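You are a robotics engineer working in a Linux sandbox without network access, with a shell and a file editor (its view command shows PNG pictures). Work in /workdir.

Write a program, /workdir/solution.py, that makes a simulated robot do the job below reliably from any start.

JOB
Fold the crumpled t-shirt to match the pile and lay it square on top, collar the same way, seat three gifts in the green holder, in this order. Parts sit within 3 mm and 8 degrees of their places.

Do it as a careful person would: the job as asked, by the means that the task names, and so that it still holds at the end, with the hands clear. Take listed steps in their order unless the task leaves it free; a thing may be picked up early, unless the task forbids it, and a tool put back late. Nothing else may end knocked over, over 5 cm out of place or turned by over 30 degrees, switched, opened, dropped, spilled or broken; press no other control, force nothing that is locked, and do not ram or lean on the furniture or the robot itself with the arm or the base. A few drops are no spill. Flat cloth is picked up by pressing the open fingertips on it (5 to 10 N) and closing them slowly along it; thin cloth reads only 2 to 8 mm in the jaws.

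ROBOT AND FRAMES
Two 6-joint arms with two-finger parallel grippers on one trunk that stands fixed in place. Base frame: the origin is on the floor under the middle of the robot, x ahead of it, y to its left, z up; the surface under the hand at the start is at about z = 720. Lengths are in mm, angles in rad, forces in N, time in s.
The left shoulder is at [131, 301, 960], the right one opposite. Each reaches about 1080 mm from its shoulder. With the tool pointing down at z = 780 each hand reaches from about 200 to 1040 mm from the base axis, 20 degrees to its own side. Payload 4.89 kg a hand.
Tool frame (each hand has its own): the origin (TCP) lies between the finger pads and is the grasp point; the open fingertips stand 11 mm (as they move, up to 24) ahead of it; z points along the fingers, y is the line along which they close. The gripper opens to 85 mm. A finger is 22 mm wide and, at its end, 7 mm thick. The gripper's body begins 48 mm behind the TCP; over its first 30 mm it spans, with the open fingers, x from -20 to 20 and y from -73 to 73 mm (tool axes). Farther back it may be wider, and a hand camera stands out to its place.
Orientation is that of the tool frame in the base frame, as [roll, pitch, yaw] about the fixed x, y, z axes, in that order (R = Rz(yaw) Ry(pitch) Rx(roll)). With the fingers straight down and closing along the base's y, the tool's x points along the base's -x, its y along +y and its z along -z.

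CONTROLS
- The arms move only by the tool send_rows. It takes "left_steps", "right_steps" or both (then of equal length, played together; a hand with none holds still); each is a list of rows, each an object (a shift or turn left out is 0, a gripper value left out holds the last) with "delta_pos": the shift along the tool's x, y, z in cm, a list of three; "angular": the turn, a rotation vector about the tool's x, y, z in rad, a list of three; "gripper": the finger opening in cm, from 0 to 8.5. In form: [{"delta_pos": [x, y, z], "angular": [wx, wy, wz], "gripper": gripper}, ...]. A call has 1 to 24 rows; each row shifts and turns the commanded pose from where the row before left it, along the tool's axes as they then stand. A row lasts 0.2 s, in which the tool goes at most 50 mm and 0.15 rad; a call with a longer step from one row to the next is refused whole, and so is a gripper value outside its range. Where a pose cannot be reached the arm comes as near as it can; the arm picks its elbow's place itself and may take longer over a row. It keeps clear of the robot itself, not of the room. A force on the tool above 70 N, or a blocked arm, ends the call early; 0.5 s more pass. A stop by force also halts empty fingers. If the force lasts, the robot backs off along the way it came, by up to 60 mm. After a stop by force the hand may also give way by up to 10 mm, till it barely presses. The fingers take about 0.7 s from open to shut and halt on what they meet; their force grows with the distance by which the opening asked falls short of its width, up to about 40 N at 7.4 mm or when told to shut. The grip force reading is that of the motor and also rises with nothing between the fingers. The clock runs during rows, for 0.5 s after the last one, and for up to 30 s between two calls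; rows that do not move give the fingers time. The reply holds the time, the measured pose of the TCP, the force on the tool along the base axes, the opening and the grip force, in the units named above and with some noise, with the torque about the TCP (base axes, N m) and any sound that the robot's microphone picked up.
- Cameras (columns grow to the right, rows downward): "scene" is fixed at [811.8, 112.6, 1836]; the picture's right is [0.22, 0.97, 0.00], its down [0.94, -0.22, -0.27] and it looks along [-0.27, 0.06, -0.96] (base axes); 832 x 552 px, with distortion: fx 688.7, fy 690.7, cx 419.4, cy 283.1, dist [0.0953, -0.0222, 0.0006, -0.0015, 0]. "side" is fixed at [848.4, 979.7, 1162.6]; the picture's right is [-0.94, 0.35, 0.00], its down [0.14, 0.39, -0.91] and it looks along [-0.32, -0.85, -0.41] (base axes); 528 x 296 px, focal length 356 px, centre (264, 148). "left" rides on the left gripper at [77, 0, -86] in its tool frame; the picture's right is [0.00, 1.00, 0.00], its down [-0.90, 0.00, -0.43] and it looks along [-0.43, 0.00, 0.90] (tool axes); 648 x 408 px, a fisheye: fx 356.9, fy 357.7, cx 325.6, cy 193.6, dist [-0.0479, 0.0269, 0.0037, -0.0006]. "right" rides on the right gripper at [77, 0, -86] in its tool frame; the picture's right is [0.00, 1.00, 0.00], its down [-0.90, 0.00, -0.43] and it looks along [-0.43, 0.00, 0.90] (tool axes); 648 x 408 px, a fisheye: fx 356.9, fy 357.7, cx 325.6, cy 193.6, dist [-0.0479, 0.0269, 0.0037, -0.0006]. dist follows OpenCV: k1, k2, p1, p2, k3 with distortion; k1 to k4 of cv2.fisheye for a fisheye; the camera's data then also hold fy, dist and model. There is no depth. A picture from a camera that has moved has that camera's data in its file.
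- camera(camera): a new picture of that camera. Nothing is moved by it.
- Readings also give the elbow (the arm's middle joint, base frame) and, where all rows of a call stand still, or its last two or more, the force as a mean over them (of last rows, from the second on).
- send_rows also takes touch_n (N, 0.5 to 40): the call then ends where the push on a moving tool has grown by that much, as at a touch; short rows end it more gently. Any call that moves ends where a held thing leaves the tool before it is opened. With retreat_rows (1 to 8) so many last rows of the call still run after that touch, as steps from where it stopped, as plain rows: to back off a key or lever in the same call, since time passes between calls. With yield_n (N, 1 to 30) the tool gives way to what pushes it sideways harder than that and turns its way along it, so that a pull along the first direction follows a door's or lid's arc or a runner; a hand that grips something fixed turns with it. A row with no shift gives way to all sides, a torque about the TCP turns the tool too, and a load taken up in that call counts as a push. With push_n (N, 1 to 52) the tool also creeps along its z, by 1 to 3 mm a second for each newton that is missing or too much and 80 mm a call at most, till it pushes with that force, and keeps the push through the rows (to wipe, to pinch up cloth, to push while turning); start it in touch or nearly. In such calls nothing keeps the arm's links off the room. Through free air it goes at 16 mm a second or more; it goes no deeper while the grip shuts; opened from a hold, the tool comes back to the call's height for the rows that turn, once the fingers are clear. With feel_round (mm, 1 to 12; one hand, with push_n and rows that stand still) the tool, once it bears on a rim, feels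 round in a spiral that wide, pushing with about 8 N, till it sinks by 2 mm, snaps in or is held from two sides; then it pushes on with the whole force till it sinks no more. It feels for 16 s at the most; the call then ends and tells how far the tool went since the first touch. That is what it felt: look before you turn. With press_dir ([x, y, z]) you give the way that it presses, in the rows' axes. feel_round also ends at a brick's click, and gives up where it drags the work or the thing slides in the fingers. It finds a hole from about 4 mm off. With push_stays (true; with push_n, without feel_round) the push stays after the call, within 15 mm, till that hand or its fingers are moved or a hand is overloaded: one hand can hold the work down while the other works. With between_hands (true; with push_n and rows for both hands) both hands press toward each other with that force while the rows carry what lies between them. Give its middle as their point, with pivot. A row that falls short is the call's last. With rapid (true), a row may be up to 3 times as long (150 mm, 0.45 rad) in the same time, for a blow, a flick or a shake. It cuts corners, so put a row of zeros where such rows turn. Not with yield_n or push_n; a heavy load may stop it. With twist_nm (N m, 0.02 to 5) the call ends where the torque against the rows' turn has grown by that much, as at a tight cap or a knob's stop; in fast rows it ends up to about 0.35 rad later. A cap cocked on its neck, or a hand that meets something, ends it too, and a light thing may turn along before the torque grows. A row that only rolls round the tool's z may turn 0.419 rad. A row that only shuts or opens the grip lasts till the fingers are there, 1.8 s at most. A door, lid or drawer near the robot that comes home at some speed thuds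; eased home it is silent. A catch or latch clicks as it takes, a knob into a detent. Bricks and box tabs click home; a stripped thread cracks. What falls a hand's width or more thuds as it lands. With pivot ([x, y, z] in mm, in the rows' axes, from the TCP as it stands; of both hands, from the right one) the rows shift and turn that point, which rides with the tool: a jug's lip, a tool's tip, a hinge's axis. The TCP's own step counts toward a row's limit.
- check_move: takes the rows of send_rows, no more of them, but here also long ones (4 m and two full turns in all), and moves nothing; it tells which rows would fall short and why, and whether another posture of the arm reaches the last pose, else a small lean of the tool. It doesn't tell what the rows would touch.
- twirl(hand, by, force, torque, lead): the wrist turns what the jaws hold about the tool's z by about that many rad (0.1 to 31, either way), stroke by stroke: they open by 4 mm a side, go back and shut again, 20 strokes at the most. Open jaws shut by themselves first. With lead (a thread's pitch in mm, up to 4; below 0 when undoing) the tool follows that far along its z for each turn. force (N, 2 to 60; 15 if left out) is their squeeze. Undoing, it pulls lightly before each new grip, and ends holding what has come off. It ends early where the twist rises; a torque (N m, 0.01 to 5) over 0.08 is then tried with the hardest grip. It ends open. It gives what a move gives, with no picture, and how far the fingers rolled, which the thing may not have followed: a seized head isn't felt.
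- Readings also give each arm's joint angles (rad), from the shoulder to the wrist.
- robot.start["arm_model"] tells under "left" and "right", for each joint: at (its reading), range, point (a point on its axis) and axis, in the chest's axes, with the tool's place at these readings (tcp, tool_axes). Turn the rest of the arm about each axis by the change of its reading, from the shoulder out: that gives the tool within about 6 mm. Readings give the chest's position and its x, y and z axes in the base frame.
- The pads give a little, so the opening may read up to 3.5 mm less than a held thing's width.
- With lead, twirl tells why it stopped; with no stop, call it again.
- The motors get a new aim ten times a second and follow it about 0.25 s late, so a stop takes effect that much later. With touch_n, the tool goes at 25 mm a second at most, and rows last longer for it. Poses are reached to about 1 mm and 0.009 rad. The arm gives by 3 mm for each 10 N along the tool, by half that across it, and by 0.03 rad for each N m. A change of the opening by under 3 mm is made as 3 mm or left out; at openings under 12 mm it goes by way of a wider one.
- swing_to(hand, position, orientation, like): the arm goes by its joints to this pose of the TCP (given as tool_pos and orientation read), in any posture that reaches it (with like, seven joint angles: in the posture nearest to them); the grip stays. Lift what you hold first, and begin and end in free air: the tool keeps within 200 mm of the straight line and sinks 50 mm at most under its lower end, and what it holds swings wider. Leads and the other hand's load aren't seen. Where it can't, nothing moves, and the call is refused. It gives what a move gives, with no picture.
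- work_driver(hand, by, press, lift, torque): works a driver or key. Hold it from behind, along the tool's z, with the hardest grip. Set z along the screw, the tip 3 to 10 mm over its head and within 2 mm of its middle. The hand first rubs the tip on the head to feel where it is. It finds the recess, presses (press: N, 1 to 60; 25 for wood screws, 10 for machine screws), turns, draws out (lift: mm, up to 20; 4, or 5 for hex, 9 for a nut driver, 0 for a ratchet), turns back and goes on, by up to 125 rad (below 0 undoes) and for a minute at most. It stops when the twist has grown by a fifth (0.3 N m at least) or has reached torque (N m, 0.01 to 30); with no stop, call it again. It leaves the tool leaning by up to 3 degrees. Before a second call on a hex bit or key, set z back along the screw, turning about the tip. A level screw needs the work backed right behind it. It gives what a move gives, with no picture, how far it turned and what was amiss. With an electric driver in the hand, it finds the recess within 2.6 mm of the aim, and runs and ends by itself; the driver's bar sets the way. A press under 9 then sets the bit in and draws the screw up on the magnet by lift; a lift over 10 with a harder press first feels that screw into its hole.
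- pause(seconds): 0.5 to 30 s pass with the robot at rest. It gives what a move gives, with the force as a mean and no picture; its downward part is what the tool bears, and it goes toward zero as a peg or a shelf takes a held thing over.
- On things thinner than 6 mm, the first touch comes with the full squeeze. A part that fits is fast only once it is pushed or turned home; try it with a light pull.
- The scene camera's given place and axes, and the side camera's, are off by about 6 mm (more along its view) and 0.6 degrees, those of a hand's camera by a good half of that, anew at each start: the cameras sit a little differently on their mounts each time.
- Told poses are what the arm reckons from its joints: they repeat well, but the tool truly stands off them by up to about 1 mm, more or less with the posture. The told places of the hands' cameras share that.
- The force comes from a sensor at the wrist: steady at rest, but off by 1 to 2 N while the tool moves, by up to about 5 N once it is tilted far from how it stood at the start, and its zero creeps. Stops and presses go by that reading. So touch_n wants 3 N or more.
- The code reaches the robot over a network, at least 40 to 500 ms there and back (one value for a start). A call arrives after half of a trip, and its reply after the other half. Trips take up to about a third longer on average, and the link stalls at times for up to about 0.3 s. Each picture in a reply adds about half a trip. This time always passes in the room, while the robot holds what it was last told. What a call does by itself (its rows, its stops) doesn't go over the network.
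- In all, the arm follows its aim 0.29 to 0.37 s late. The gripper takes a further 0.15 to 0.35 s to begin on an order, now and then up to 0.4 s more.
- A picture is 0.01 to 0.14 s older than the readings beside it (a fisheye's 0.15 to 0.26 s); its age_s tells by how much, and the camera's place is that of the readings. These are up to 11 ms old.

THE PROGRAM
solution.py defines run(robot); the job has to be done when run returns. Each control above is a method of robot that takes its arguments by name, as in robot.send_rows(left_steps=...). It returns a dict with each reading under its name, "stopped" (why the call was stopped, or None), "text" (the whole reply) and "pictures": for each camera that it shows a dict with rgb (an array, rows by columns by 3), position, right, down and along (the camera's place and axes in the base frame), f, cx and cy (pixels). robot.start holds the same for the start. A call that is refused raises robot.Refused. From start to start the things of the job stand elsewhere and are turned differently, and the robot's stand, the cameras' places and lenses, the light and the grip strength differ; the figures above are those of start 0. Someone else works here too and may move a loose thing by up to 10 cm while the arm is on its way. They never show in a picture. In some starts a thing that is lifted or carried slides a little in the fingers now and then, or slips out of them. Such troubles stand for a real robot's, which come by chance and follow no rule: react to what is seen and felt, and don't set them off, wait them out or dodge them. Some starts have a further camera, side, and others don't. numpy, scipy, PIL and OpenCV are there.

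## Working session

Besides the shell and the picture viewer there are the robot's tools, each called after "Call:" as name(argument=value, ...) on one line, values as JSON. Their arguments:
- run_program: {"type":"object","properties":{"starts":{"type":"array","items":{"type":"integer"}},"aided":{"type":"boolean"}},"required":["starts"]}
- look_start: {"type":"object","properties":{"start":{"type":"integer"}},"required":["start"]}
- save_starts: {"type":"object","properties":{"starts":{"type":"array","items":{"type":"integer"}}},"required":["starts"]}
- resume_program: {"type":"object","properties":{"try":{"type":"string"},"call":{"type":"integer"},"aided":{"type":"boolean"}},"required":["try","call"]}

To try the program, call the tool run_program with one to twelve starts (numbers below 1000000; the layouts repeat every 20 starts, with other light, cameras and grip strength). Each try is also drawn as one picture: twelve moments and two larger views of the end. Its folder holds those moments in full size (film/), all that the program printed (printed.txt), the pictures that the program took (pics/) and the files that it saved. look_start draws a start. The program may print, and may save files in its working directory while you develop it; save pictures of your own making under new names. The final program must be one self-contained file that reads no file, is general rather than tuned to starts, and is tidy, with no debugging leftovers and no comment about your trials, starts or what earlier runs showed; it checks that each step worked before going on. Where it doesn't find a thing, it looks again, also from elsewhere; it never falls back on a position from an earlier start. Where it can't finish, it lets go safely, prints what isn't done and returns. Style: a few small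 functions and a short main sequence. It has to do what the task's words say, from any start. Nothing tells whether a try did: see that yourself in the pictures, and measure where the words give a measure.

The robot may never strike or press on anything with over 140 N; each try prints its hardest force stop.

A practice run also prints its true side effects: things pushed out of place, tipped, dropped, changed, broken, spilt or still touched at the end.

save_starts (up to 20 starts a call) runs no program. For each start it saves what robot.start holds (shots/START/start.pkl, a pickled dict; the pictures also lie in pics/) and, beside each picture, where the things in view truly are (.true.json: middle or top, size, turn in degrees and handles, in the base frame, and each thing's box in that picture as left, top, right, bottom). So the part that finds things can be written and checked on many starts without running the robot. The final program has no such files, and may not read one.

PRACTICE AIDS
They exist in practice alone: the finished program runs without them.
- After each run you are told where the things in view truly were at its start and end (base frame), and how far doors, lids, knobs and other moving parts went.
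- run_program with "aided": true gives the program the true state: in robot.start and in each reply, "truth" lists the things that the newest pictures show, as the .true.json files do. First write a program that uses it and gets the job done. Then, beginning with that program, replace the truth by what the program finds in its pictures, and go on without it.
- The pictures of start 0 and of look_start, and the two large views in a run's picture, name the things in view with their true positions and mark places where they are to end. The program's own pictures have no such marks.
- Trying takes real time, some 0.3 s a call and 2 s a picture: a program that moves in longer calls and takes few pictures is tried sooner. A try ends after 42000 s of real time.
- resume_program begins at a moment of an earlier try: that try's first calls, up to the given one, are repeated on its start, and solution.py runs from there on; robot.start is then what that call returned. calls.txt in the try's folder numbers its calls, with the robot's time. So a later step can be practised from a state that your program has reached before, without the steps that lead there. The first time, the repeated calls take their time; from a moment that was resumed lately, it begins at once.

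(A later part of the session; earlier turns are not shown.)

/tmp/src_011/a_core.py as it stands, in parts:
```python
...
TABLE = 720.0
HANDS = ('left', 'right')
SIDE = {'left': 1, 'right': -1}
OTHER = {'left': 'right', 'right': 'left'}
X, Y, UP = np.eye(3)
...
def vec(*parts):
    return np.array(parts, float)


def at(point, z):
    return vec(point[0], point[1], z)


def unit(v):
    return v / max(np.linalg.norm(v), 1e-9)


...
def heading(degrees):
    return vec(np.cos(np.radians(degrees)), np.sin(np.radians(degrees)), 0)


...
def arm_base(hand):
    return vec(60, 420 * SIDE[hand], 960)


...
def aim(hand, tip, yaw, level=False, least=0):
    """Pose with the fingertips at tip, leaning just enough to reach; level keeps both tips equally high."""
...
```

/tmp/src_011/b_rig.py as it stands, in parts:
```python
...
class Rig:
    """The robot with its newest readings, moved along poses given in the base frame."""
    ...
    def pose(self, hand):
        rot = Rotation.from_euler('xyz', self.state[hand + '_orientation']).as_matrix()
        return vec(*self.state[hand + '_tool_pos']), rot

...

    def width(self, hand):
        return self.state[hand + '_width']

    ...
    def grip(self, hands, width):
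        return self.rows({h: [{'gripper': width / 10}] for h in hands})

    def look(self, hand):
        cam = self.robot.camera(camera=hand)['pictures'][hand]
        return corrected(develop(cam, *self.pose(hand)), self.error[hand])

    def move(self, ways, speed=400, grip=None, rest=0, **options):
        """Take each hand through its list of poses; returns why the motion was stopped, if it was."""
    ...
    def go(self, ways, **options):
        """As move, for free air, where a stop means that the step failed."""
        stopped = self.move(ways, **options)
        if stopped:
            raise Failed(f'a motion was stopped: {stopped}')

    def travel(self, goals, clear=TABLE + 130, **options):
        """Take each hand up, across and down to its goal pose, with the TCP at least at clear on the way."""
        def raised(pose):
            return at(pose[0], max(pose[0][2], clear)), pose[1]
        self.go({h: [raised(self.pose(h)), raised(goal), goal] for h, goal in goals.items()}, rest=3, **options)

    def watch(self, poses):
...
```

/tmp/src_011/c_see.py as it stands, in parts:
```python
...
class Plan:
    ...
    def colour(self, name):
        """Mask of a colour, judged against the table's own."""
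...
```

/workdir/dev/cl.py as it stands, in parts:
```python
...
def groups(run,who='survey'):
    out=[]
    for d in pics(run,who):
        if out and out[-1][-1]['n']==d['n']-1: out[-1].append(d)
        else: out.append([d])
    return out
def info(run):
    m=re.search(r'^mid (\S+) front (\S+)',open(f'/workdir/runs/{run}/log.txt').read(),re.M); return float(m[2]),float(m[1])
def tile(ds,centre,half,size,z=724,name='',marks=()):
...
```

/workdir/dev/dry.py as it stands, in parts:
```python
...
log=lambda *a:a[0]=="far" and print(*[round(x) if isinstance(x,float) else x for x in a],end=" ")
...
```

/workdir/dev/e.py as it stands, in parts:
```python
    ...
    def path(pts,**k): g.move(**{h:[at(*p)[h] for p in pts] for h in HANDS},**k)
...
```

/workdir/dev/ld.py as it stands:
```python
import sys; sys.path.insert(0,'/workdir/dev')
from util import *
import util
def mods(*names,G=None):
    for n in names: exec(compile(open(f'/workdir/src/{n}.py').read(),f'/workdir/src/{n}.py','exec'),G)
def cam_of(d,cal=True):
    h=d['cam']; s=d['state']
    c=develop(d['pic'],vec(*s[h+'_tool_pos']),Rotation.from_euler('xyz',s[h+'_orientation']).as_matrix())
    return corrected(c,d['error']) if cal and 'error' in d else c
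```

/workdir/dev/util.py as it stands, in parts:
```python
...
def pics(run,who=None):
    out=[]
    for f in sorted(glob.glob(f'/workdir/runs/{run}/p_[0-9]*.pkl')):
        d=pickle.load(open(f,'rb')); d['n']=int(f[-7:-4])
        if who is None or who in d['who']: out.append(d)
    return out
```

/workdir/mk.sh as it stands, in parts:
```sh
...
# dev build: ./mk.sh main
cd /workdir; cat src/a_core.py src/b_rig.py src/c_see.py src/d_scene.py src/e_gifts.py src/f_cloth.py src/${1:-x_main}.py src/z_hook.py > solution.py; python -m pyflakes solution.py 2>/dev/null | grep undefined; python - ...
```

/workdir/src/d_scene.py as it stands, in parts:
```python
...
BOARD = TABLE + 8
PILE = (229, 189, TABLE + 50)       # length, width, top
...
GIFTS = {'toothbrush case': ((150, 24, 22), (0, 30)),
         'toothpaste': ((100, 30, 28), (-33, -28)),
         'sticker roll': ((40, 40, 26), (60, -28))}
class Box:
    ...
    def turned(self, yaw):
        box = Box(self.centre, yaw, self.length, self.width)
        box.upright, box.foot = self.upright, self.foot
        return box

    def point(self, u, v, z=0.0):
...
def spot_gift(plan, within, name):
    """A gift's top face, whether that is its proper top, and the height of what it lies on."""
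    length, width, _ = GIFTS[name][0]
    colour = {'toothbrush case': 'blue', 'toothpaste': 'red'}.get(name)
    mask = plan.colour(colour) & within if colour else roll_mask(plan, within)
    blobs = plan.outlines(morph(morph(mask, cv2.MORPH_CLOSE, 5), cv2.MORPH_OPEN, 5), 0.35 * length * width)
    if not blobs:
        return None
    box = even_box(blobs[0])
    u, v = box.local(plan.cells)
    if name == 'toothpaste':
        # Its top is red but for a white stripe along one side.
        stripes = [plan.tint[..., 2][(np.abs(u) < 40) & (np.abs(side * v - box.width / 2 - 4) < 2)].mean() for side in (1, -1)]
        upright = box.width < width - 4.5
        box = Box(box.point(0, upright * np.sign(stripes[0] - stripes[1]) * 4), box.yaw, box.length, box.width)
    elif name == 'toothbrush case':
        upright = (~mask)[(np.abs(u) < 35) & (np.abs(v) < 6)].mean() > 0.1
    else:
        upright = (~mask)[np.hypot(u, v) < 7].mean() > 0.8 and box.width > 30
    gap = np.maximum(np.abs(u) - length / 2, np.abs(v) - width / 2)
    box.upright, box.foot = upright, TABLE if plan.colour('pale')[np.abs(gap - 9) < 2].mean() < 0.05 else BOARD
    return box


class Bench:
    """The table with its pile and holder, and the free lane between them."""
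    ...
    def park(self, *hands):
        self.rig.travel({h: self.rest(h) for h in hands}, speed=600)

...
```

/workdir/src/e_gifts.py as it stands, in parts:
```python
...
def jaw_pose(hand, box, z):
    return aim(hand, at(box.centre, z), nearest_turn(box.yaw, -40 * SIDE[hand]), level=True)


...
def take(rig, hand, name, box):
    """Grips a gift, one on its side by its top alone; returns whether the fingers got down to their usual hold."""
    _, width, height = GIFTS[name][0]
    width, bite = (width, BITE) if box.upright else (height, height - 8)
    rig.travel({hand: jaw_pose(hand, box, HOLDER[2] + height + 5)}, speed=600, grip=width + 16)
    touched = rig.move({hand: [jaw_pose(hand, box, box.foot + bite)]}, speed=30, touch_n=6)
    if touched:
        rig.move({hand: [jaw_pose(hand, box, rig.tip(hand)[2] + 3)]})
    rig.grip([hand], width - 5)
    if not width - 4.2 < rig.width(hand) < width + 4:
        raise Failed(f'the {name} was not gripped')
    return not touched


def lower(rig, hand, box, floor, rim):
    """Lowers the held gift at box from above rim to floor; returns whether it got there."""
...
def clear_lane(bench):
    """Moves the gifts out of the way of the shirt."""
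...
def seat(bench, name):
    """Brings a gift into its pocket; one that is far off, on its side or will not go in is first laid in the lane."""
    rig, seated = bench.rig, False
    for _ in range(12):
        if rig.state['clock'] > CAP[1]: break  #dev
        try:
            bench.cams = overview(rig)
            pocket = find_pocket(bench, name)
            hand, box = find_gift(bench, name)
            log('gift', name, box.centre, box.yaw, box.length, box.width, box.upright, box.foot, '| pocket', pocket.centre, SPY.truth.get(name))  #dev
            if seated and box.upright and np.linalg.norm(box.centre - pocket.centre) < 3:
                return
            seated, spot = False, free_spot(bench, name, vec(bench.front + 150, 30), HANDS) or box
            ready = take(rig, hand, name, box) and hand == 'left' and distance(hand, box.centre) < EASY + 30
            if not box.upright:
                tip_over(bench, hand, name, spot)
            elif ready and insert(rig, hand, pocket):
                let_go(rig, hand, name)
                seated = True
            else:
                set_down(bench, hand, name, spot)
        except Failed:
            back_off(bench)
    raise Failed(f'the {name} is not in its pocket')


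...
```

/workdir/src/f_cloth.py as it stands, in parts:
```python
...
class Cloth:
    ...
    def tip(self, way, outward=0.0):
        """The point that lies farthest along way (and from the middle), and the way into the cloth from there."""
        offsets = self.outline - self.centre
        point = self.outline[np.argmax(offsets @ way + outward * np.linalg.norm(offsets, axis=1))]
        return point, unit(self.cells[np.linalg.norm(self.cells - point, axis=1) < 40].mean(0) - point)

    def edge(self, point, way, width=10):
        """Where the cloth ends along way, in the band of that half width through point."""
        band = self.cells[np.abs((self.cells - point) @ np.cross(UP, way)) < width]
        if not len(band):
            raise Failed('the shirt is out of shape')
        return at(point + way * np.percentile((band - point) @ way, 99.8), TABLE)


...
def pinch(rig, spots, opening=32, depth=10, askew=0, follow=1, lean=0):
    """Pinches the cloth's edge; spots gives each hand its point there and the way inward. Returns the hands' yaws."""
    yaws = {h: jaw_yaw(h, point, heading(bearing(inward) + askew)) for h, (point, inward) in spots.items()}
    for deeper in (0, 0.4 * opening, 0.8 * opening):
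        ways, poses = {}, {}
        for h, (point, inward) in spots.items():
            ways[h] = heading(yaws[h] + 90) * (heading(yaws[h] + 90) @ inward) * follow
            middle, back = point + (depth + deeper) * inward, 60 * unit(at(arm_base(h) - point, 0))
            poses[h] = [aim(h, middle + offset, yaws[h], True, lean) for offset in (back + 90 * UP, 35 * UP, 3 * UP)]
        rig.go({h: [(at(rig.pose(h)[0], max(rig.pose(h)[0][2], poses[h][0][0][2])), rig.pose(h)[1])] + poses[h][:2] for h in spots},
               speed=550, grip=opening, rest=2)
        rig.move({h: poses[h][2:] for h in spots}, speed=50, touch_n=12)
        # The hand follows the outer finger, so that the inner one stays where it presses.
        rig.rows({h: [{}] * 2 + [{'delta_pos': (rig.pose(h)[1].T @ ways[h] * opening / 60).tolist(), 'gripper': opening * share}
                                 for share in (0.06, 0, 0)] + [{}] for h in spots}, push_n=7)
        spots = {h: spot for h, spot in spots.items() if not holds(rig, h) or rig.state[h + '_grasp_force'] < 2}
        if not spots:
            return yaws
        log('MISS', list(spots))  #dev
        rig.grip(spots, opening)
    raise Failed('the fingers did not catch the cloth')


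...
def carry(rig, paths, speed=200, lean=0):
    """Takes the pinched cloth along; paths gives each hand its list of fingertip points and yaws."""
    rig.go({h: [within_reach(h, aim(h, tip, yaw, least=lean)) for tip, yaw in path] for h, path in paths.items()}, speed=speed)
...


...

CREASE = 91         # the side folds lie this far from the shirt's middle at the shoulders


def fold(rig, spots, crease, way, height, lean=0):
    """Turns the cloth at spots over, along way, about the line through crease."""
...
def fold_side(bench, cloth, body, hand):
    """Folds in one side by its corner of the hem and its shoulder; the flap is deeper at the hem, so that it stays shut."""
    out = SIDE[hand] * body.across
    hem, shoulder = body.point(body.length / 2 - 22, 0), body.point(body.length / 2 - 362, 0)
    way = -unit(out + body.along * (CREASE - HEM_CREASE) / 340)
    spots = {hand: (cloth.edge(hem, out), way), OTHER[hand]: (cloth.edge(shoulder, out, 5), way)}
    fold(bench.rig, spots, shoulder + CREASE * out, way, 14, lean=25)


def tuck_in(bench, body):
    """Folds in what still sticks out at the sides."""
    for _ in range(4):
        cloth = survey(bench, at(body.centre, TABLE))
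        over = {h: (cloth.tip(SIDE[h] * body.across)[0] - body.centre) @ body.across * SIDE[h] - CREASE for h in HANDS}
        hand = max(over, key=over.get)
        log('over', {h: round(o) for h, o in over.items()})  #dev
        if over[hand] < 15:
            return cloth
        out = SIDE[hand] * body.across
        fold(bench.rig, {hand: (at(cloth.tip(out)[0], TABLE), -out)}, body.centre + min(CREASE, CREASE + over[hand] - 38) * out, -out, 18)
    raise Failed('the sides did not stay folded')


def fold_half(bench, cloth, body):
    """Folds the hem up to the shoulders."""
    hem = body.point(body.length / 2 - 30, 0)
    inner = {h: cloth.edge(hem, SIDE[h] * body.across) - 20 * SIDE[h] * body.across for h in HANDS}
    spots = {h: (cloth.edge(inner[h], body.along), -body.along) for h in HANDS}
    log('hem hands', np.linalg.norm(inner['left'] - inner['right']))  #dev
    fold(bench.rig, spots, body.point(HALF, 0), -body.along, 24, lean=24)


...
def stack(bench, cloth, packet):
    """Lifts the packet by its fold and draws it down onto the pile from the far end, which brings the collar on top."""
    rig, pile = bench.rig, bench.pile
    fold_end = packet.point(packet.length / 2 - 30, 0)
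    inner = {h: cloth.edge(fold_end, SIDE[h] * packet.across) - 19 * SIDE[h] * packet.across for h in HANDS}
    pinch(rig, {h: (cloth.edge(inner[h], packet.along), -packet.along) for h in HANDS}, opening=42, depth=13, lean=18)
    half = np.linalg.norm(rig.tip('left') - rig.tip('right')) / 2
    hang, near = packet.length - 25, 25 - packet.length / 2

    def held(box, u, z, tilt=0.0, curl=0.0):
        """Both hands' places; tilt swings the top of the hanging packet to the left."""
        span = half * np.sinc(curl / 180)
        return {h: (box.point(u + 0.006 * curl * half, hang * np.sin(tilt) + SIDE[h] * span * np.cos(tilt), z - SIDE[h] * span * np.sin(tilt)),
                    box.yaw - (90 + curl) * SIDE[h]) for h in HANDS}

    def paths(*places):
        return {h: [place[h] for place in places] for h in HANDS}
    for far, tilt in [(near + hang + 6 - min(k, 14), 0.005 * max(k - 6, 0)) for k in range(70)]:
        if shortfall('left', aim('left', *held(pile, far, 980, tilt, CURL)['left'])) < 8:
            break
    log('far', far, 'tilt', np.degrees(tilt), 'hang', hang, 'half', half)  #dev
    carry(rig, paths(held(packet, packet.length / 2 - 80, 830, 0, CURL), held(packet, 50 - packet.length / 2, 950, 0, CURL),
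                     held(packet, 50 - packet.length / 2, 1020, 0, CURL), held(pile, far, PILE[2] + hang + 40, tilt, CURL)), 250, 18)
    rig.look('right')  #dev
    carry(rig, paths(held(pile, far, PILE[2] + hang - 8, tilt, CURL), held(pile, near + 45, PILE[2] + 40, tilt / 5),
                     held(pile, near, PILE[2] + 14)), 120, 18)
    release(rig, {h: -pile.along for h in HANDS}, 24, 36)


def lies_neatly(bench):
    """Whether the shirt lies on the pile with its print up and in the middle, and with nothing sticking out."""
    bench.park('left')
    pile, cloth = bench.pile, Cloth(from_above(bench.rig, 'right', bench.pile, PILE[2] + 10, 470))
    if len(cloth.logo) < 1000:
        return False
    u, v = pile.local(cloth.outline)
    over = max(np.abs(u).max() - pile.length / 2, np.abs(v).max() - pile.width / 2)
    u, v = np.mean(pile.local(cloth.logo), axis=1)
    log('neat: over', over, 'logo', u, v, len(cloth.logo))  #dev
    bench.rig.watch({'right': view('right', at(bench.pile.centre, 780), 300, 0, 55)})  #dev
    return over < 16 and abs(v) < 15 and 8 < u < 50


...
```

View /workdir/view/a.png

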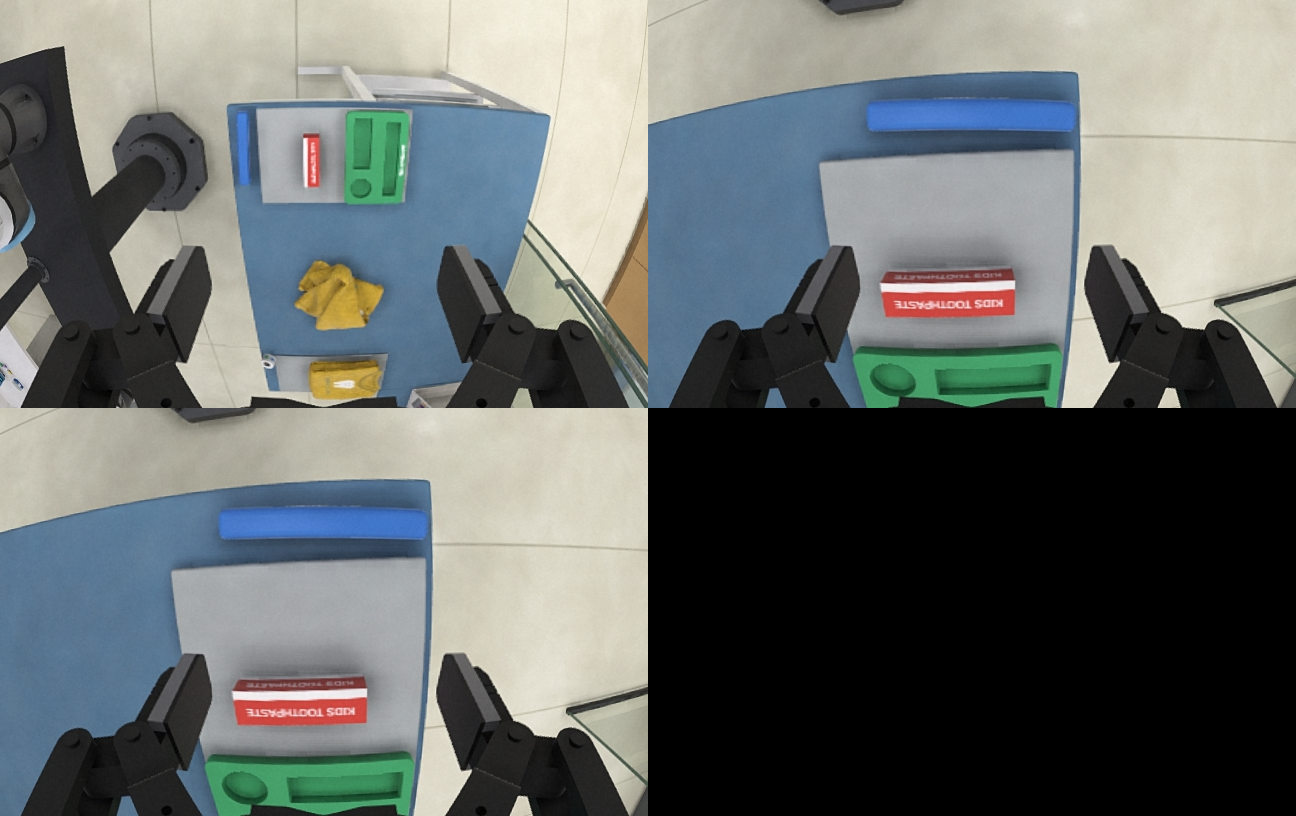

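```bash
cd /workdir; cat dev/tops.py; python dev/tops.py 012; python - <<'E'
exec(open('/workdir/dev/cl.py').read())
T=[]
for run,n,tips in (('012_start141',78,[(508,-252)]),('012_start146',84,[(608,-102)]),('012_start159',78,[(597,-211)])):
    g=[g for g in groups(run) if g[0]['n']==n][0]
    c=vec(*tips[0],0)+vec(10,0,0)
    T.append(tile(g,c+vec(60,60,0),160,420,marks=[(c+vec(-11,-16,0),c+vec(11,-16,0)),(c+vec(-11,16,0),c+vec(11,16,0))]))
cv2.imwrite('view/b.png',np.hstack(T)[:,:,::-1])
E
```

```text
exec(open('/workdir/dev/cl.py').read())
ims=[];ob=[]
for run in sorted(glob.glob(f'/workdir/runs/{sys.argv[1]}_start*')):
    run=os.path.basename(run); ds=pics(run,'lies_neatly'); txt=open(f'/workdir/runs/{run}/log.txt').read()
    for d in ds:
        if 'from_above' in d['who']:
            p=[q for q in pics(run,'measure_pile') if q['n']<d['n']][-1]
            c=vec(*re.search(r'pile \[ *(\S+) +(\S+)',txt).groups(),0)
            plan=Plan([cam_of(p)],c,200,762); pile=spot_pile(plan,plan.seen); k=pile.corners()
            ims.append(tile([d],pile.centre,150,300,780,f"{run[9:]} #{d['n']}",list(zip(k,np.roll(k,1,0)))))
        else:
            q=project(cam_of(d),at(pile.centre,780)).astype(int); im=d['pic']['rgb']; x=np.clip(q[0]-175,0,298); y=np.clip(q[1]-110,0,208)
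            ims[-1]=np.vstack([ims[-1],cv2.resize(im[y:y+175,x:x+350][::-1,::-1],(300,150),interpolation=cv2.INTER_AREA)])
sheet(ims,6)
```

View /workdir/view/a.png

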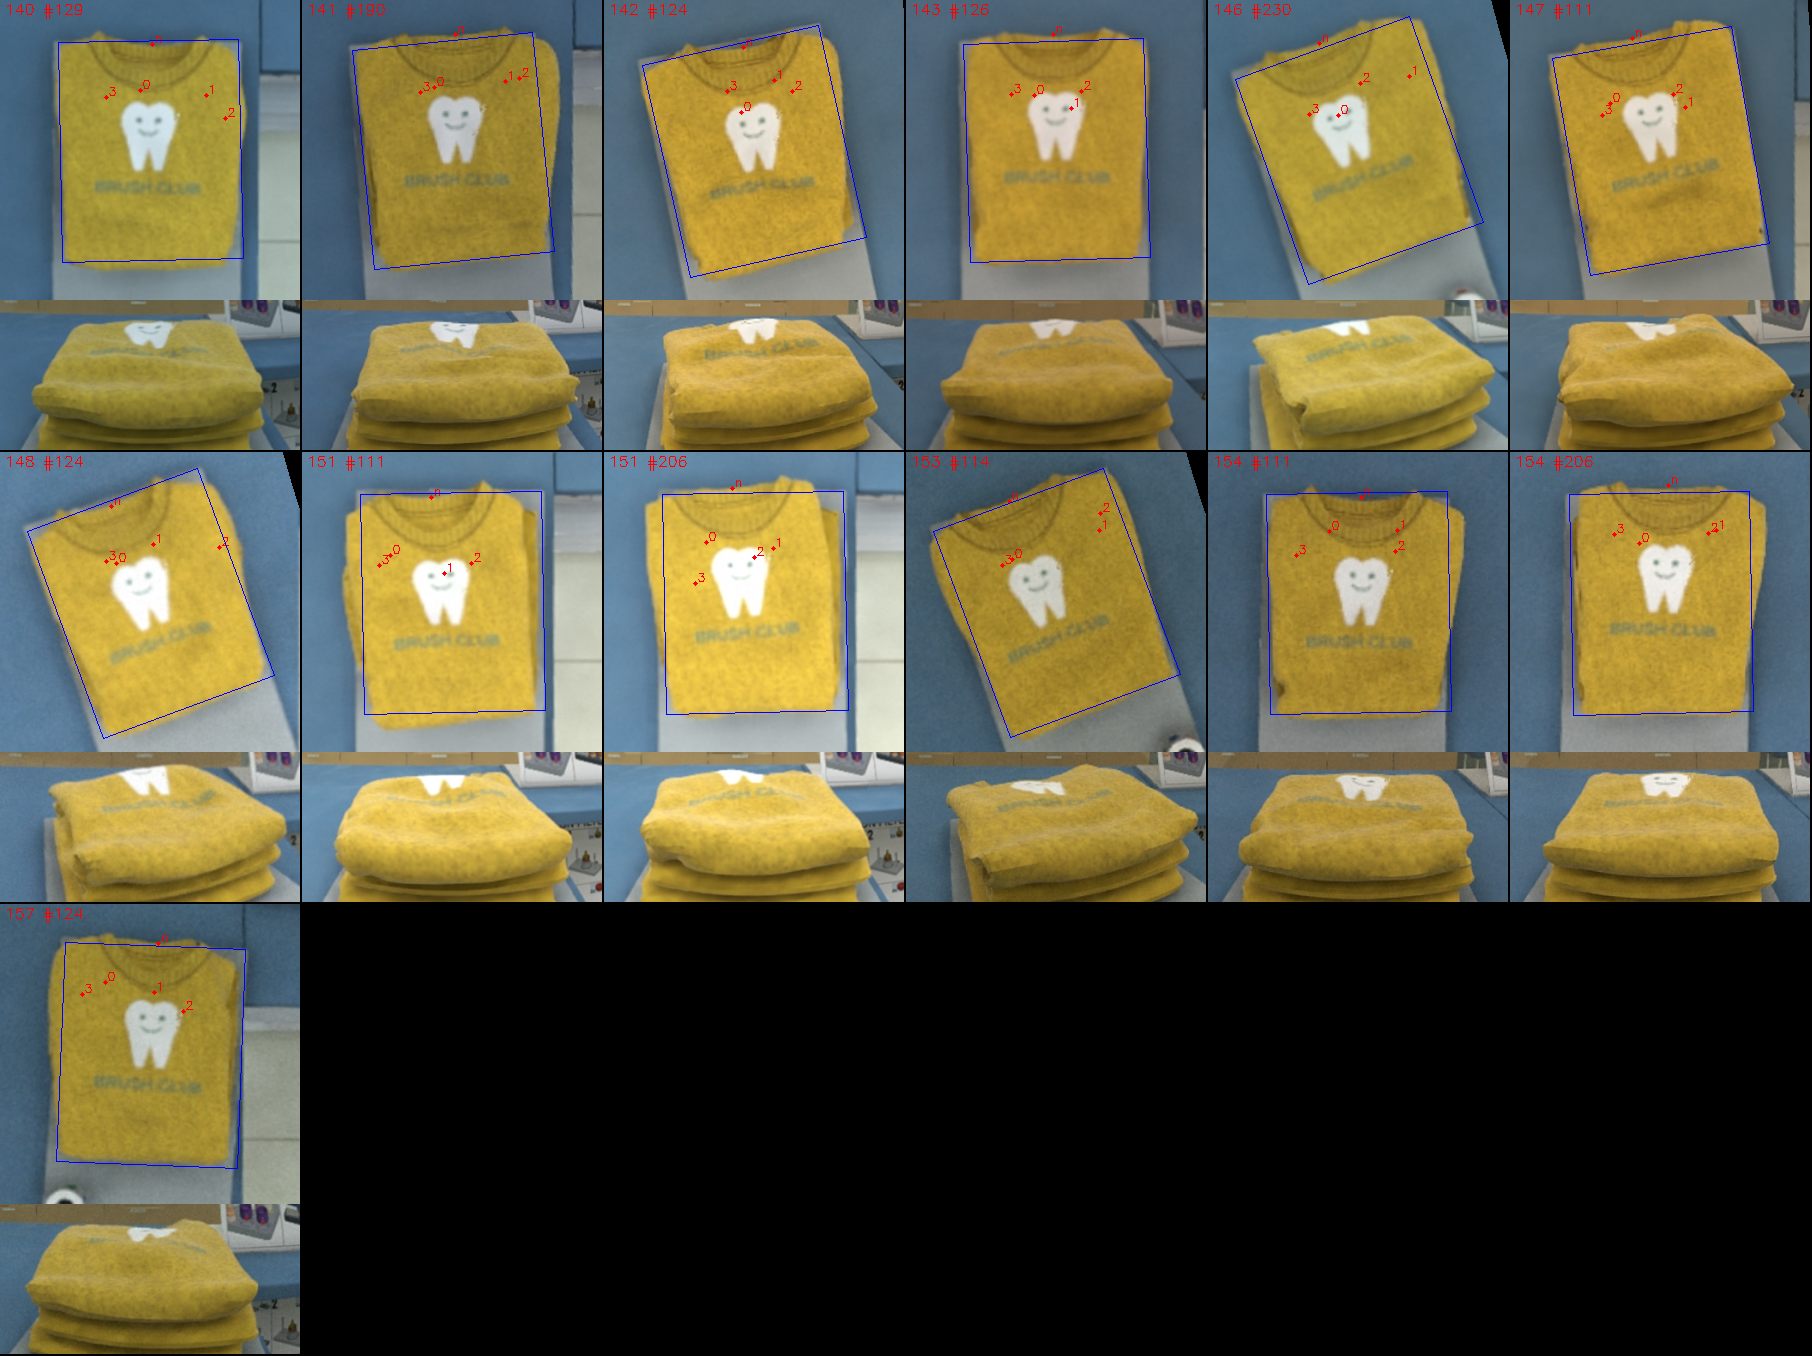

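View /workdir/view/b.png

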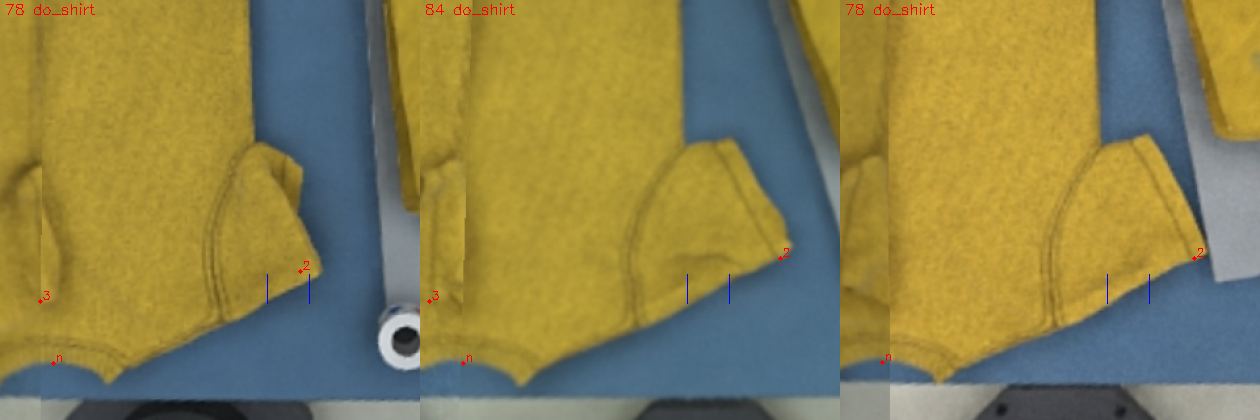

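```bash
cd /workdir; python - <<'E'
exec(open('/workdir/dev/cl.py').read())
for run in sorted(glob.glob('/workdir/runs/012_start*')):
    run=os.path.basename(run); ds=pics(run,'lies_neatly')
    if not ds: continue
    t=ds[-1]['truth']['yellow t-shirt']; p=ds[-1]['truth']['folded yellow t-shirt']
    if run.endswith('140'): print(t); print(p)
    print(run[9:],{k:t[k] for k in t if k in('centre','size','yaw','top_z','lies_open')},p['centre'],p['yaw'])
E
grep -h "^packet\|^far\|^neat" runs/012_start*/log.txt | cut -c1-100 | head -50
```

```text
{'name': 'yellow t-shirt', 'centre': [803.0, -239.0, 784.0], 'corners': [[706.0, -313.0, 784.0], [914.0, -317.0, 787.0], [921.0, -147.0, 777.0], [705.0, -157.0, 784.0]], 'top_z': 803.0, 'own_corners': [[876.0, -225.0, 777.0], [871.0, -291.0, 775.0], [848.0, -310.0, 791.0], [869.0, -191.0, 781.0]], 'lies_open': 0.27, 'neck': [922.0, -237.0, 771.0]}
{'name': 'folded yellow t-shirt', 'centre': [819.0, -237.0, 759.0], 'size': [189.0, 229.0, 21.0], 'yaw': -89.0, 'tilt': 0, 'foot_top_z': [749.0, 770.0]}
140 {'centre': [803.0, -239.0, 784.0], 'top_z': 803.0, 'lies_open': 0.27} [819.0, -237.0, 759.0] -89.0
141 {'centre': [685.0, -433.0, 783.0], 'top_z': 804.0, 'lies_open': 0.29} [694.0, -423.0, 759.0] -85.0
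142 {'centre': [754.0, -332.0, 785.0], 'top_z': 810.0, 'lies_open': 0.28} [765.0, -328.0, 759.0] -77.0
143 {'centre': [803.0, -291.0, 784.0], 'top_z': 807.0, 'lies_open': 0.27} [813.0, -292.0, 759.0] -88.0
146 {'centre': [838.0, -267.0, 784.0], 'top_z': 808.0, 'lies_open': 0.3} [845.0, -264.0, 759.0] -71.0
147 {'centre': [842.0, -356.0, 785.0], 'top_z': 811.0, 'lies_open': 0.28} [854.0, -357.0, 759.0] -80.0
148 {'centre': [814.0, -347.0, 786.0], 'top_z': 812.0, 'lies_open': 0.28} [826.0, -340.0, 759.0] -70.0
151 {'centre': [778.0, -433.0, 785.0], 'top_z': 810.0, 'lies_open': 0.27} [788.0, -445.0, 759.0] -89.0
153 {'centre': [790.0, -284.0, 784.0], 'top_z': 803.0, 'lies_open': 0.3} [801.0, -281.0, 759.0] -70.0
154 {'centre': [795.0, -154.0, 783.0], 'top_z': 800.0, 'lies_open': 0.28} [802.0, -149.0, 759.0] -89.0
157 {'centre': [750.0, -442.0, 785.0], 'top_z': 808.0, 'lies_open': 0.27} [757.0, -454.0, 759.0] -93.0
packet [657.5 129.1   0. ] -5.2 232.1 183.9 0.9
far 122.0 tilt 0.0 hang 207.1 half 66.9
neat: over 11.0 logo 16.9 0.1 2506
packet [565.  -63.5   0. ] -1.2 228.2 177.2 0.9
far 120.1 tilt 0.0 hang 203.2 half 64.7
neat: over 23.1 logo 23.2 -5.9 2388
packet [607.3  19.3   0. ] -5.0 230.5 180.1 0.9
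far 121.3 tilt 0.0 hang 205.5 half 60.0
neat: over 11.9 logo 15.1 -4.8 2482
packet [609.6  44.2   0. ] 0.6 226.1 183.5 0.9
far 119.0 tilt 0.0 hang 201.1 half 64.5
neat: over 7.0 logo 27.1 -1.6 2530
packet [668.5  79.5   0. ] 0.0 229.0 185.0 0.9
far 120.5 tilt 0.0 hang 204.0 half 64.4
neat: over 10.3 logo 24.6 5.7 2506
packet [663.5  -6.5   0. ] -0.0 229.0 181.0 0.9
far 106.5 tilt 5.4 hang 204.0 half 66.5
neat: over 11.6 logo 27.0 2.0 2448
packet [666.2   7.8   0. ] 2.1 224.4 186.8 0.9
far 118.2 tilt 0.0 hang 199.4 half 68.7
neat: over 13.6 logo 12.7 1.7 2635
packet [661. -80.   0.] 0.0 232.0 176.0 0.9
far 108.0 tilt 18.0 hang 207.0 half 63.8
neat: over 16.2 logo 13.3 9.1 2522
packet [660.5 -85.2   0. ] 3.4 224.9 174.0 0.9
far 104.4 tilt 18.0 hang 199.9 half 62.9
neat: over 13.7 logo 22.8 12.2 2702
packet [667.8  73.6   0. ] -2.5 229.3 184.6 0.9
far 120.6 tilt 0.0 hang 204.3 half 70.1
neat: over 11.3 logo 18.8 10.8 2441
packet [608.5 166.5   0. ] -0.0 221.0 185.0 0.9
far 116.5 tilt 0.0 hang 196.0 half 64.6
neat: over 17.0 logo 13.6 -4.4 2507
packet [609.2 156.7   0. ] -1.8 225.6 175.3 0.9
far 118.8 tilt 0.0 hang 200.6 half 63.6
neat: over 16.2 logo 26.4 -5.8 2497
packet [563.4 -85.    0. ] 2.3 220.9 183.9 0.9
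far 102.5 tilt 13.2 hang 195.9 half 66.9
neat: over 12.3 logo 23.5 -1.1 2473
```

```bash
cd /workdir; python - <<'E'
exec(open('/workdir/dev/cl.py').read())
for run in sorted(glob.glob('/workdir/runs/012_start*')):
    run=os.path.basename(run); last=None; out=[]
    for d in pics(run,''):
        ks=[k for k in d['truth'] if 'holder' in k or 'board' in k]
        cur={k:(d['truth'][k]['centre'][:2],d['truth'][k].get('yaw')) for k in ks}
        if last:
            for k in cur:
                if k in last and np.linalg.norm(np.subtract(cur[k][0],last[k][0]))>2: out.append((d['n'],d['who'][-30:],k,np.subtract(cur[k][0],last[k][0]).tolist(),cur[k][1]-last[k][1]))
        last=cur
    print(run,info(run),out)
print(list(d['truth']))
E
```

```text
012_start140 (532.0, 127.1) []
012_start141 (437.0, -63.5) []
012_start142 (484.0, 15.6) [(72, '_shirt/open_out/lay_out/survey', 'gift board', [5.0, -1.0], 1.0), (72, '_shirt/open_out/lay_out/survey', 'gift holder', [5.0, 0.0], 1.0), (91, 'do_shirt/survey', 'gift board', [-5.0, -8.0], 3.0), (91, 'do_shirt/survey', 'gift holder', [-5.0, -4.0], 3.0)]
012_start143 (481.0, 46.8) []
012_start146 (540.0, 80.2) [(65, '_shirt/open_out/lay_out/survey', 'gift board', [7.0, 3.0], 1.0), (65, '_shirt/open_out/lay_out/survey', 'gift holder', [7.0, 3.0], 0.0), (84, 'do_shirt/survey', 'gift board', [-4.0, -5.0], 1.0), (84, 'do_shirt/survey', 'gift holder', [-4.0, -2.0], 2.0), (192, 'do_shirt/survey', 'gift board', [-3.0, -7.0], 2.0), (192, 'do_shirt/survey', 'gift holder', [-4.0, -4.0], 2.0)]
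012_start147 (536.0, -1.1) [(59, '_shirt/open_out/lay_out/survey', 'gift board', [3.0, -4.0], 1.0), (59, '_shirt/open_out/lay_out/survey', 'gift holder', [3.0, -2.0], 1.0)]
012_start148 (535.0, 14.4) [(72, '_shirt/open_out/lay_out/survey', 'gift board', [7.0, -6.0], 3.0), (72, '_shirt/open_out/lay_out/survey', 'gift holder', [7.0, -2.0], 3.0), (91, 'do_shirt/survey', 'gift board', [-5.0, -10.0], 3.0), (91, 'do_shirt/survey', 'gift holder', [-5.0, -5.0], 3.0)]
012_start151 (531.0, -75.4) []
012_start153 (534.0, 68.1) []
012_start154 (481.0, 159.4) [(59, '_shirt/open_out/lay_out/survey', 't-shirt board', [-6.0, 9.0], 1.0)]
012_start157 (435.0, -83.3) []
012_start159 (532.0, -29.7) [(59, '_shirt/open_out/lay_out/survey', 'gift board', [8.0, -3.0], 2.0), (59, '_shirt/open_out/lay_out/survey', 'gift holder', [8.0, 0.0], 2.0), (59, '_shirt/open_out/lay_out/survey', 't-shirt board', [-10.0, 13.0], 1.0)]
['gift board', 'gift holder', 'toothbrush case', 'sticker roll', 'yellow t-shirt', 'toothpaste', 't-shirt board', 'folded yellow t-shirt']
```

```bash
cd /workdir; cp -r src src_012; python - <<'E'
import re
def sub(path,a,b):
    s=open(path).read(); assert s.count(a)==1,(path,a,s.count(a)); open(path,'w').write(s.replace(a,b))
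f='src/f_cloth.py'
sub(f,'''    for deeper in (0, 0.4 * opening, 0.8 * opening):
        ways, poses = {}, {}
        for h, (point, inward) in spots.items():
            ways[h] = heading(yaws[h] + 90) * (heading(yaws[h] + 90) @ inward) * follow
            middle, back = point + (depth + deeper) * inward, 60 * unit(at(arm_base(h) - point, 0))
            poses[h] = [aim(h, middle + offset, yaws[h], True, lean) for offset in (back + 90 * UP, 35 * UP, 3 * UP)]
        rig.go({h: [(at(rig.pose(h)[0], max(rig.pose(h)[0][2], poses[h][0][0][2])), rig.pose(h)[1])] + poses[h][:2] for h in spots},
               speed=550, grip=opening, rest=2)
        rig.move({h: poses[h][2:] for h in spots}, speed=50, touch_n=12)
''','''    ways = {h: heading(yaws[h] + 90) * (heading(yaws[h] + 90) @ inward) * follow for h, (_, inward) in spots.items()}

    def over(hand, inside, z, back=0):
        point, inward = spots[hand]
        return aim(hand, point + inside * inward + back * unit(at(arm_base(hand) - point, 0)) + z * UP, yaws[hand], True, lean)
    rig.go({h: [rig.raised(h, over(h, depth, 90)[0][2]), over(h, depth, 90, 60), over(h, depth, 35)] for h in spots},
           speed=550, grip=opening, rest=2)
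    for inside in (depth, depth + 0.4 * opening, depth + 0.8 * opening):
        if inside > depth:
            rig.grip(spots, opening)
            rig.move({h: [rig.raised(h, over(h, inside, 20)[0][2]), over(h, inside, 20)] for h in spots}, speed=150)
        rig.move({h: [over(h, inside, 3)] for h in spots}, speed=50, touch_n=12)
''')
sub(f,'''        log('MISS', list(spots))  #dev
        rig.grip(spots, opening)
''','''        log('MISS', list(spots))  #dev
''')
sub(f,'''CREASE = 91         # the side folds lie this far from the shirt's middle at the shoulders
''','''# The side folds lie this far from the shirt's middle; the second one rolls wider, as it goes over the first.
CREASE = {'left': 91, 'right': 86}
HEM_CREASE = 72
''')
sub(f,'''    way = -unit(out + body.along * (CREASE - HEM_CREASE) / 340)
    spots = {hand: (cloth.edge(hem, out), way), OTHER[hand]: (cloth.edge(shoulder, out, 5), way)}
    fold(bench.rig, spots, shoulder + CREASE * out, way, 14, lean=25)
''','''    way = -unit(out + body.along * (CREASE[hand] - HEM_CREASE) / 340)
    # The leaning fingers touch with their near corner, which has to lie inside the slanting shoulder.
    spots = {hand: (cloth.edge(hem, out), way), OTHER[hand]: (cloth.edge(shoulder, out, 5) + 9 * body.along, way)}
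    fold(bench.rig, spots, shoulder + CREASE[hand] * out, way, 14, lean=25)
''')
sub(f,'''* SIDE[h] - CREASE for h in HANDS}''','''* SIDE[h] - 91 for h in HANDS}''')
sub(f,'''body.centre + min(CREASE, CREASE + over[hand] - 38) * out''','''body.centre + min(CREASE[hand], over[hand] + 53) * out''')
sub(f,'body.point(HALF, 0)','body.point(24, 0)')
sub(f,'''    def held(box, u, z, tilt=0.0, curl=0.0):
        """Both hands' places; tilt swings the top of the hanging packet to the left."""
        span = half * np.sinc(curl / 180)
        return {h: (box.point(u + 0.006 * curl * half, hang * np.sin(tilt) + SIDE[h] * span * np.cos(tilt), z - SIDE[h] * span * np.sin(tilt)),
                    box.yaw - (90 + curl) * SIDE[h]) for h in HANDS}
''','''    def held(box, u, z, tilt=0.0, curl=1):
        """Both hands' places; tilt swings the top of the hanging packet to the left, curl bows it so that it stays shut."""
        v, w = half * np.cos(tilt) - curl, half * np.sin(tilt)
        return {h: (box.point(u - 8 * curl, 0.8 * hang * np.sin(tilt) + SIDE[h] * v, z - SIDE[h] * w),
                    box.yaw - (90 - 20 * curl) * SIDE[h]) for h in HANDS}
''')
sub(f,"held(pile, far, 980, tilt, CURL)","held(pile, far, 980, tilt)")
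sub(f,'''    carry(rig, paths(held(packet, packet.length / 2 - 80, 830, 0, CURL), held(packet, 50 - packet.length / 2, 950, 0, CURL),
                     held(packet, 50 - packet.length / 2, 1020, 0, CURL), held(pile, far, PILE[2] + hang + 40, tilt, CURL)), 250, 18)
    rig.look('right')  #dev
    carry(rig, paths(held(pile, far, PILE[2] + hang - 8, tilt, CURL), held(pile, near + 45, PILE[2] + 40, tilt / 5),
                     held(pile, near, PILE[2] + 14)), 120, 18)
''','''    carry(rig, paths(held(packet, packet.length / 2 - 80, 830), held(packet, 50 - packet.length / 2, 950),
                     held(packet, 50 - packet.length / 2, 1020), held(pile, far, PILE[2] + hang + 40, tilt)), 250, 18)
    carry(rig, paths(held(pile, far, PILE[2] + hang - 8, tilt), held(pile, near + 45, PILE[2] + 40, tilt / 5, curl=0),
                     held(pile, near, PILE[2] + 14, curl=0)), 120, 18)
''')
sub(f,"return over < 16 and","return over < 19 and")
f='src/b_rig.py'
sub(f,'''    def width(self, hand):''','''    def raised(self, hand, z):
        """The hand's pose, lifted to z if it is lower."""
        pos, rot = self.pose(hand)
        return at(pos, max(pos[2], z)), rot

    def width(self, hand):''')
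sub(f,'''        def raised(pose):
            return at(pose[0], max(pose[0][2], clear)), pose[1]
        self.go({h: [raised(self.pose(h)), raised(goal), goal] for h, goal in goals.items()}, rest=3, **options)
''','''        self.go({h: [self.raised(h, clear), (at(pos, max(pos[2], clear)), rot), (pos, rot)] for h, (pos, rot) in goals.items()},
                rest=3, **options)
''')
f='src/d_scene.py'
sub(f,'''        box.upright, box.foot = self.upright, self.foot
        return box
''','''        box.upright = self.upright
        return box
''')
sub(f,'''"""A gift's top face, whether that is its proper top, and the height of what it lies on."""''','''"""A gift's top face, and whether that is its proper top."""''')
sub(f,'''    gap = np.maximum(np.abs(u) - length / 2, np.abs(v) - width / 2)
    box.upright, box.foot = upright, TABLE if plan.colour('pale')[np.abs(gap - 9) < 2].mean() < 0.05 else BOARD
''','''    box.upright = upright
''')
f='src/e_gifts.py'
sub(f,'''    """Grips a gift, one on its side by its top alone; returns whether the fingers got down to their usual hold."""''','''    """Feels for what a gift lies on and grips it, one on its side by its top; returns whether that is its usual hold."""''')
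sub(f,'''    touched = rig.move({hand: [jaw_pose(hand, box, box.foot + bite)]}, speed=30, touch_n=6)
    if touched:
        rig.move({hand: [jaw_pose(hand, box, rig.tip(hand)[2] + 3)]})
''','''    rig.move({hand: [jaw_pose(hand, box, TABLE - 2)]}, speed=30, touch_n=5)
    foot = rig.tip(hand)[2]
    log('foot', foot)  #dev
    rig.move({hand: [jaw_pose(hand, box, max(min(foot, BOARD) + bite, foot + 3))]}, speed=100)
''')
sub(f,"    return not touched\n","    return foot < BOARD + 5\n")
sub(f,"box.upright, box.foot, '| pocket'","box.upright, '| pocket'")
E
cat > src/x_gifts.py <<'E'


def run(robot):
    global CAP
    CAP=[1e9,400]
    rig = Rig(robot)
    bench = Bench(rig)
    clear_lane(bench)
    for name in GIFTS:
        try: seat(bench, name)
        except Failed as e: print(e)
    bench.park(*HANDS)
E
./mk.sh x_gifts; sed -n 1,60p dev/fake.py; cat dev/dry.py
```

```text
"""kinematic stand-in robot: checks rows, reach and the gap between the arms"""
import sys,pickle,copy,inspect,numpy as np
sys.path.insert(0,'/workdir/dev')
from kin import ik,M
import arms
from scipy.spatial.transform import Rotation as Rot
class Fake:
    class Refused(Exception): pass
    def __init__(s,i):
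        s.start=pickle.load(open(f'/workdir/shots/{i}/start.pkl','rb')); s.st=copy.deepcopy(s.start); s.i=i
        s.q={h:np.array(s.st[h+'_joint angles']) for h in('left','right')}; s.n=0; s.floor=2
    def rep(s):
        s.n+=1; r=dict(s.st); r['text']=''; r['stopped']=None; return r
    def send_rows(s,rapid=False,**k):
        H=[h for h in('left','right') if k.get(h+'_steps')]; n=len(k[H[0]+'_steps']); assert n<=24
        P={h:[np.array(s.st[h+'_tool_pos']),Rot.from_euler('xyz',s.st[h+'_orientation']).as_matrix()] for h in H}; worst=(0,); close=(99,)
        for j in range(n):
            for h in H:
                r=k[h+'_steps'][j]; p,R=P[h]; d=np.array(r.get('delta_pos',[0,0,0]))*10;w=np.array(r.get('angular',[0,0,0]))
                assert np.linalg.norm(d)<=50*(3 if rapid else 1) and np.linalg.norm(w)<=.15*(3 if rapid else 1),(d,w)
                P[h]=[p+R@d,R@Rot.from_rotvec(w).as_matrix()]
                s.q[h],e=ik(h,*P[h],s.q[h],25)
                if e>worst[0]: worst=(round(e),h,j,np.round(P[h][0]),np.round(s.q[h],2))
                if 'gripper' in r: s.st[h+'_width']=max(r['gripper']*10,s.floor); s.st[h+'_grasp_force']=40
            g=arms.gap(s.q,{h:s.st[h+'_width'] for h in s.q})
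            if g<close[0]: close=(round(g),j,n)
        for h in H: s.st[h+'_tool_pos']=P[h][0].tolist();s.st[h+'_orientation']=Rot.from_matrix(P[h][1]).as_euler('xyz').tolist()
        who='/'.join(f.function for f in inspect.stack()[::-1] if 'src' in f.filename and f.function not in('rows','move','go','travel','watch','<lambda>'))
        if worst[0]>2: print(' ',s.i,who,'short',*worst)
        if close[0]<28: print(' ',s.i,who,'gap',*close)
        s.st['clock']+=n*.2+.7
        return s.rep()
    def pause(s,**k): return s.rep()
exec(open('/workdir/dev/ld.py').read()); mods('a_core','b_rig','c_see','d_scene','e_gifts','f_cloth',G=globals())
import fake,lay
log=lambda *a:a[0]=="far" and print(*[round(x) if isinstance(x,float) else x for x in a],end=" ")
class FC(Cloth):
    def __init__(s,pts):
        o=np.array(pts,float); lo=np.floor(o.min(0))-5
        m=cv2.fillPoly(np.zeros((900,900),np.uint8),[np.int32((o-lo)[:,1::-1])],1)
        s.cells=np.c_[np.argwhere(m)+lo[:2],np.full(m.sum(),724)]; c=cv2.findContours(m,0,1)[0][0][:,0,::-1]
        s.outline=np.c_[c+lo[:2],np.full(len(c),724)]; s.centre=s.cells.mean(0); s.logo=[]
Rig.look=lambda s,h:None; hide=lambda *a:0; Plan=lambda *a:None
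CAP=[1e9,1e9];HALF=24;HEM_CREASE=70;CURL=int(sys.argv[1])
lies_neatly=lambda b:True
Failed.__init__=lambda s,m:print("FAILED",m)
for i in range(20):
    x0,yc,p,g=lay.layout(i); r=Rig(fake.Fake(i)); b=Bench.__new__(Bench); b.rig=r; b.front=x0-30; b.pile=Box(p[:2],p[2],229,189); b.holder=Box((x0+265,yc+366),270,190,120)
    b.mid=(b.pile.corners(margin=10)[:, 1].max() + b.holder.corners()[:, 1].min()) / 2
    L=lambda pts:FC([b.lane(*q) for q in pts]); sym=lambda pts:L(pts+[(x,-y) for x,y in pts[::-1]])
    heap=FC([(x0+202+a,yc+c,724) for a,c in ((-55,135),(-20,100),(100,80),(110,-80),(-90,-100),(-90,60))])
    tail=L([(260,-150),(260,50),(100,200),(100,0)]); diag=L([(50,210),(50,-210),(340,-120),(320,0)]); s1=sym([(50,190),(370,157)])
    flat=sym([(8,55),(48,135),(150,195),(180,157),(440,157)]); strip=sym([(8,55),(25,90),(440,66)]); pk_=sym([(8,55),(25,90),(235,80)])
    seq=iter([heap,tail,diag,s1,flat,flat,strip,pk_,pk_]); Cloth=lambda p:next(seq)
    b.measure_pile=lambda:from_above(r,'right',b.pile,762,420)
    overview(r)
    do_shirt(b); take_off(b); drop_in_lane(b); print(i,'front',b.front,'mid',round(b.mid),'yc',yc,'clock',round(r.state['clock']))
```

```bash
cd /workdir; ls runs | tail -3; grep -n "foot" solution.py | head; tail -n 70 solution.py | head -20
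```

```text
012_start154
012_start157
012_start159
541:    foot = rig.tip(hand)[2]
542:    log('foot', foot)  #dev
543:    rig.move({hand: [jaw_pose(hand, box, max(min(foot, BOARD) + bite, foot + 3))]}, speed=100)
547:    return foot < BOARD + 5
            if bench.rig.state['clock'] > CAP[0]: break  #dev
            take_off(bench)
        except Failed:
            pass
        side = drop_in_lane(bench)
    raise Failed('the shirt does not lie neatly folded on its pile')


def run(robot):
    global CAP
    CAP=[1e9,400]
    rig = Rig(robot)
    bench = Bench(rig)
    clear_lane(bench)
    for name in GIFTS:
        try: seat(bench, name)
        except Failed as e: print(e)
    bench.park(*HANDS)
```

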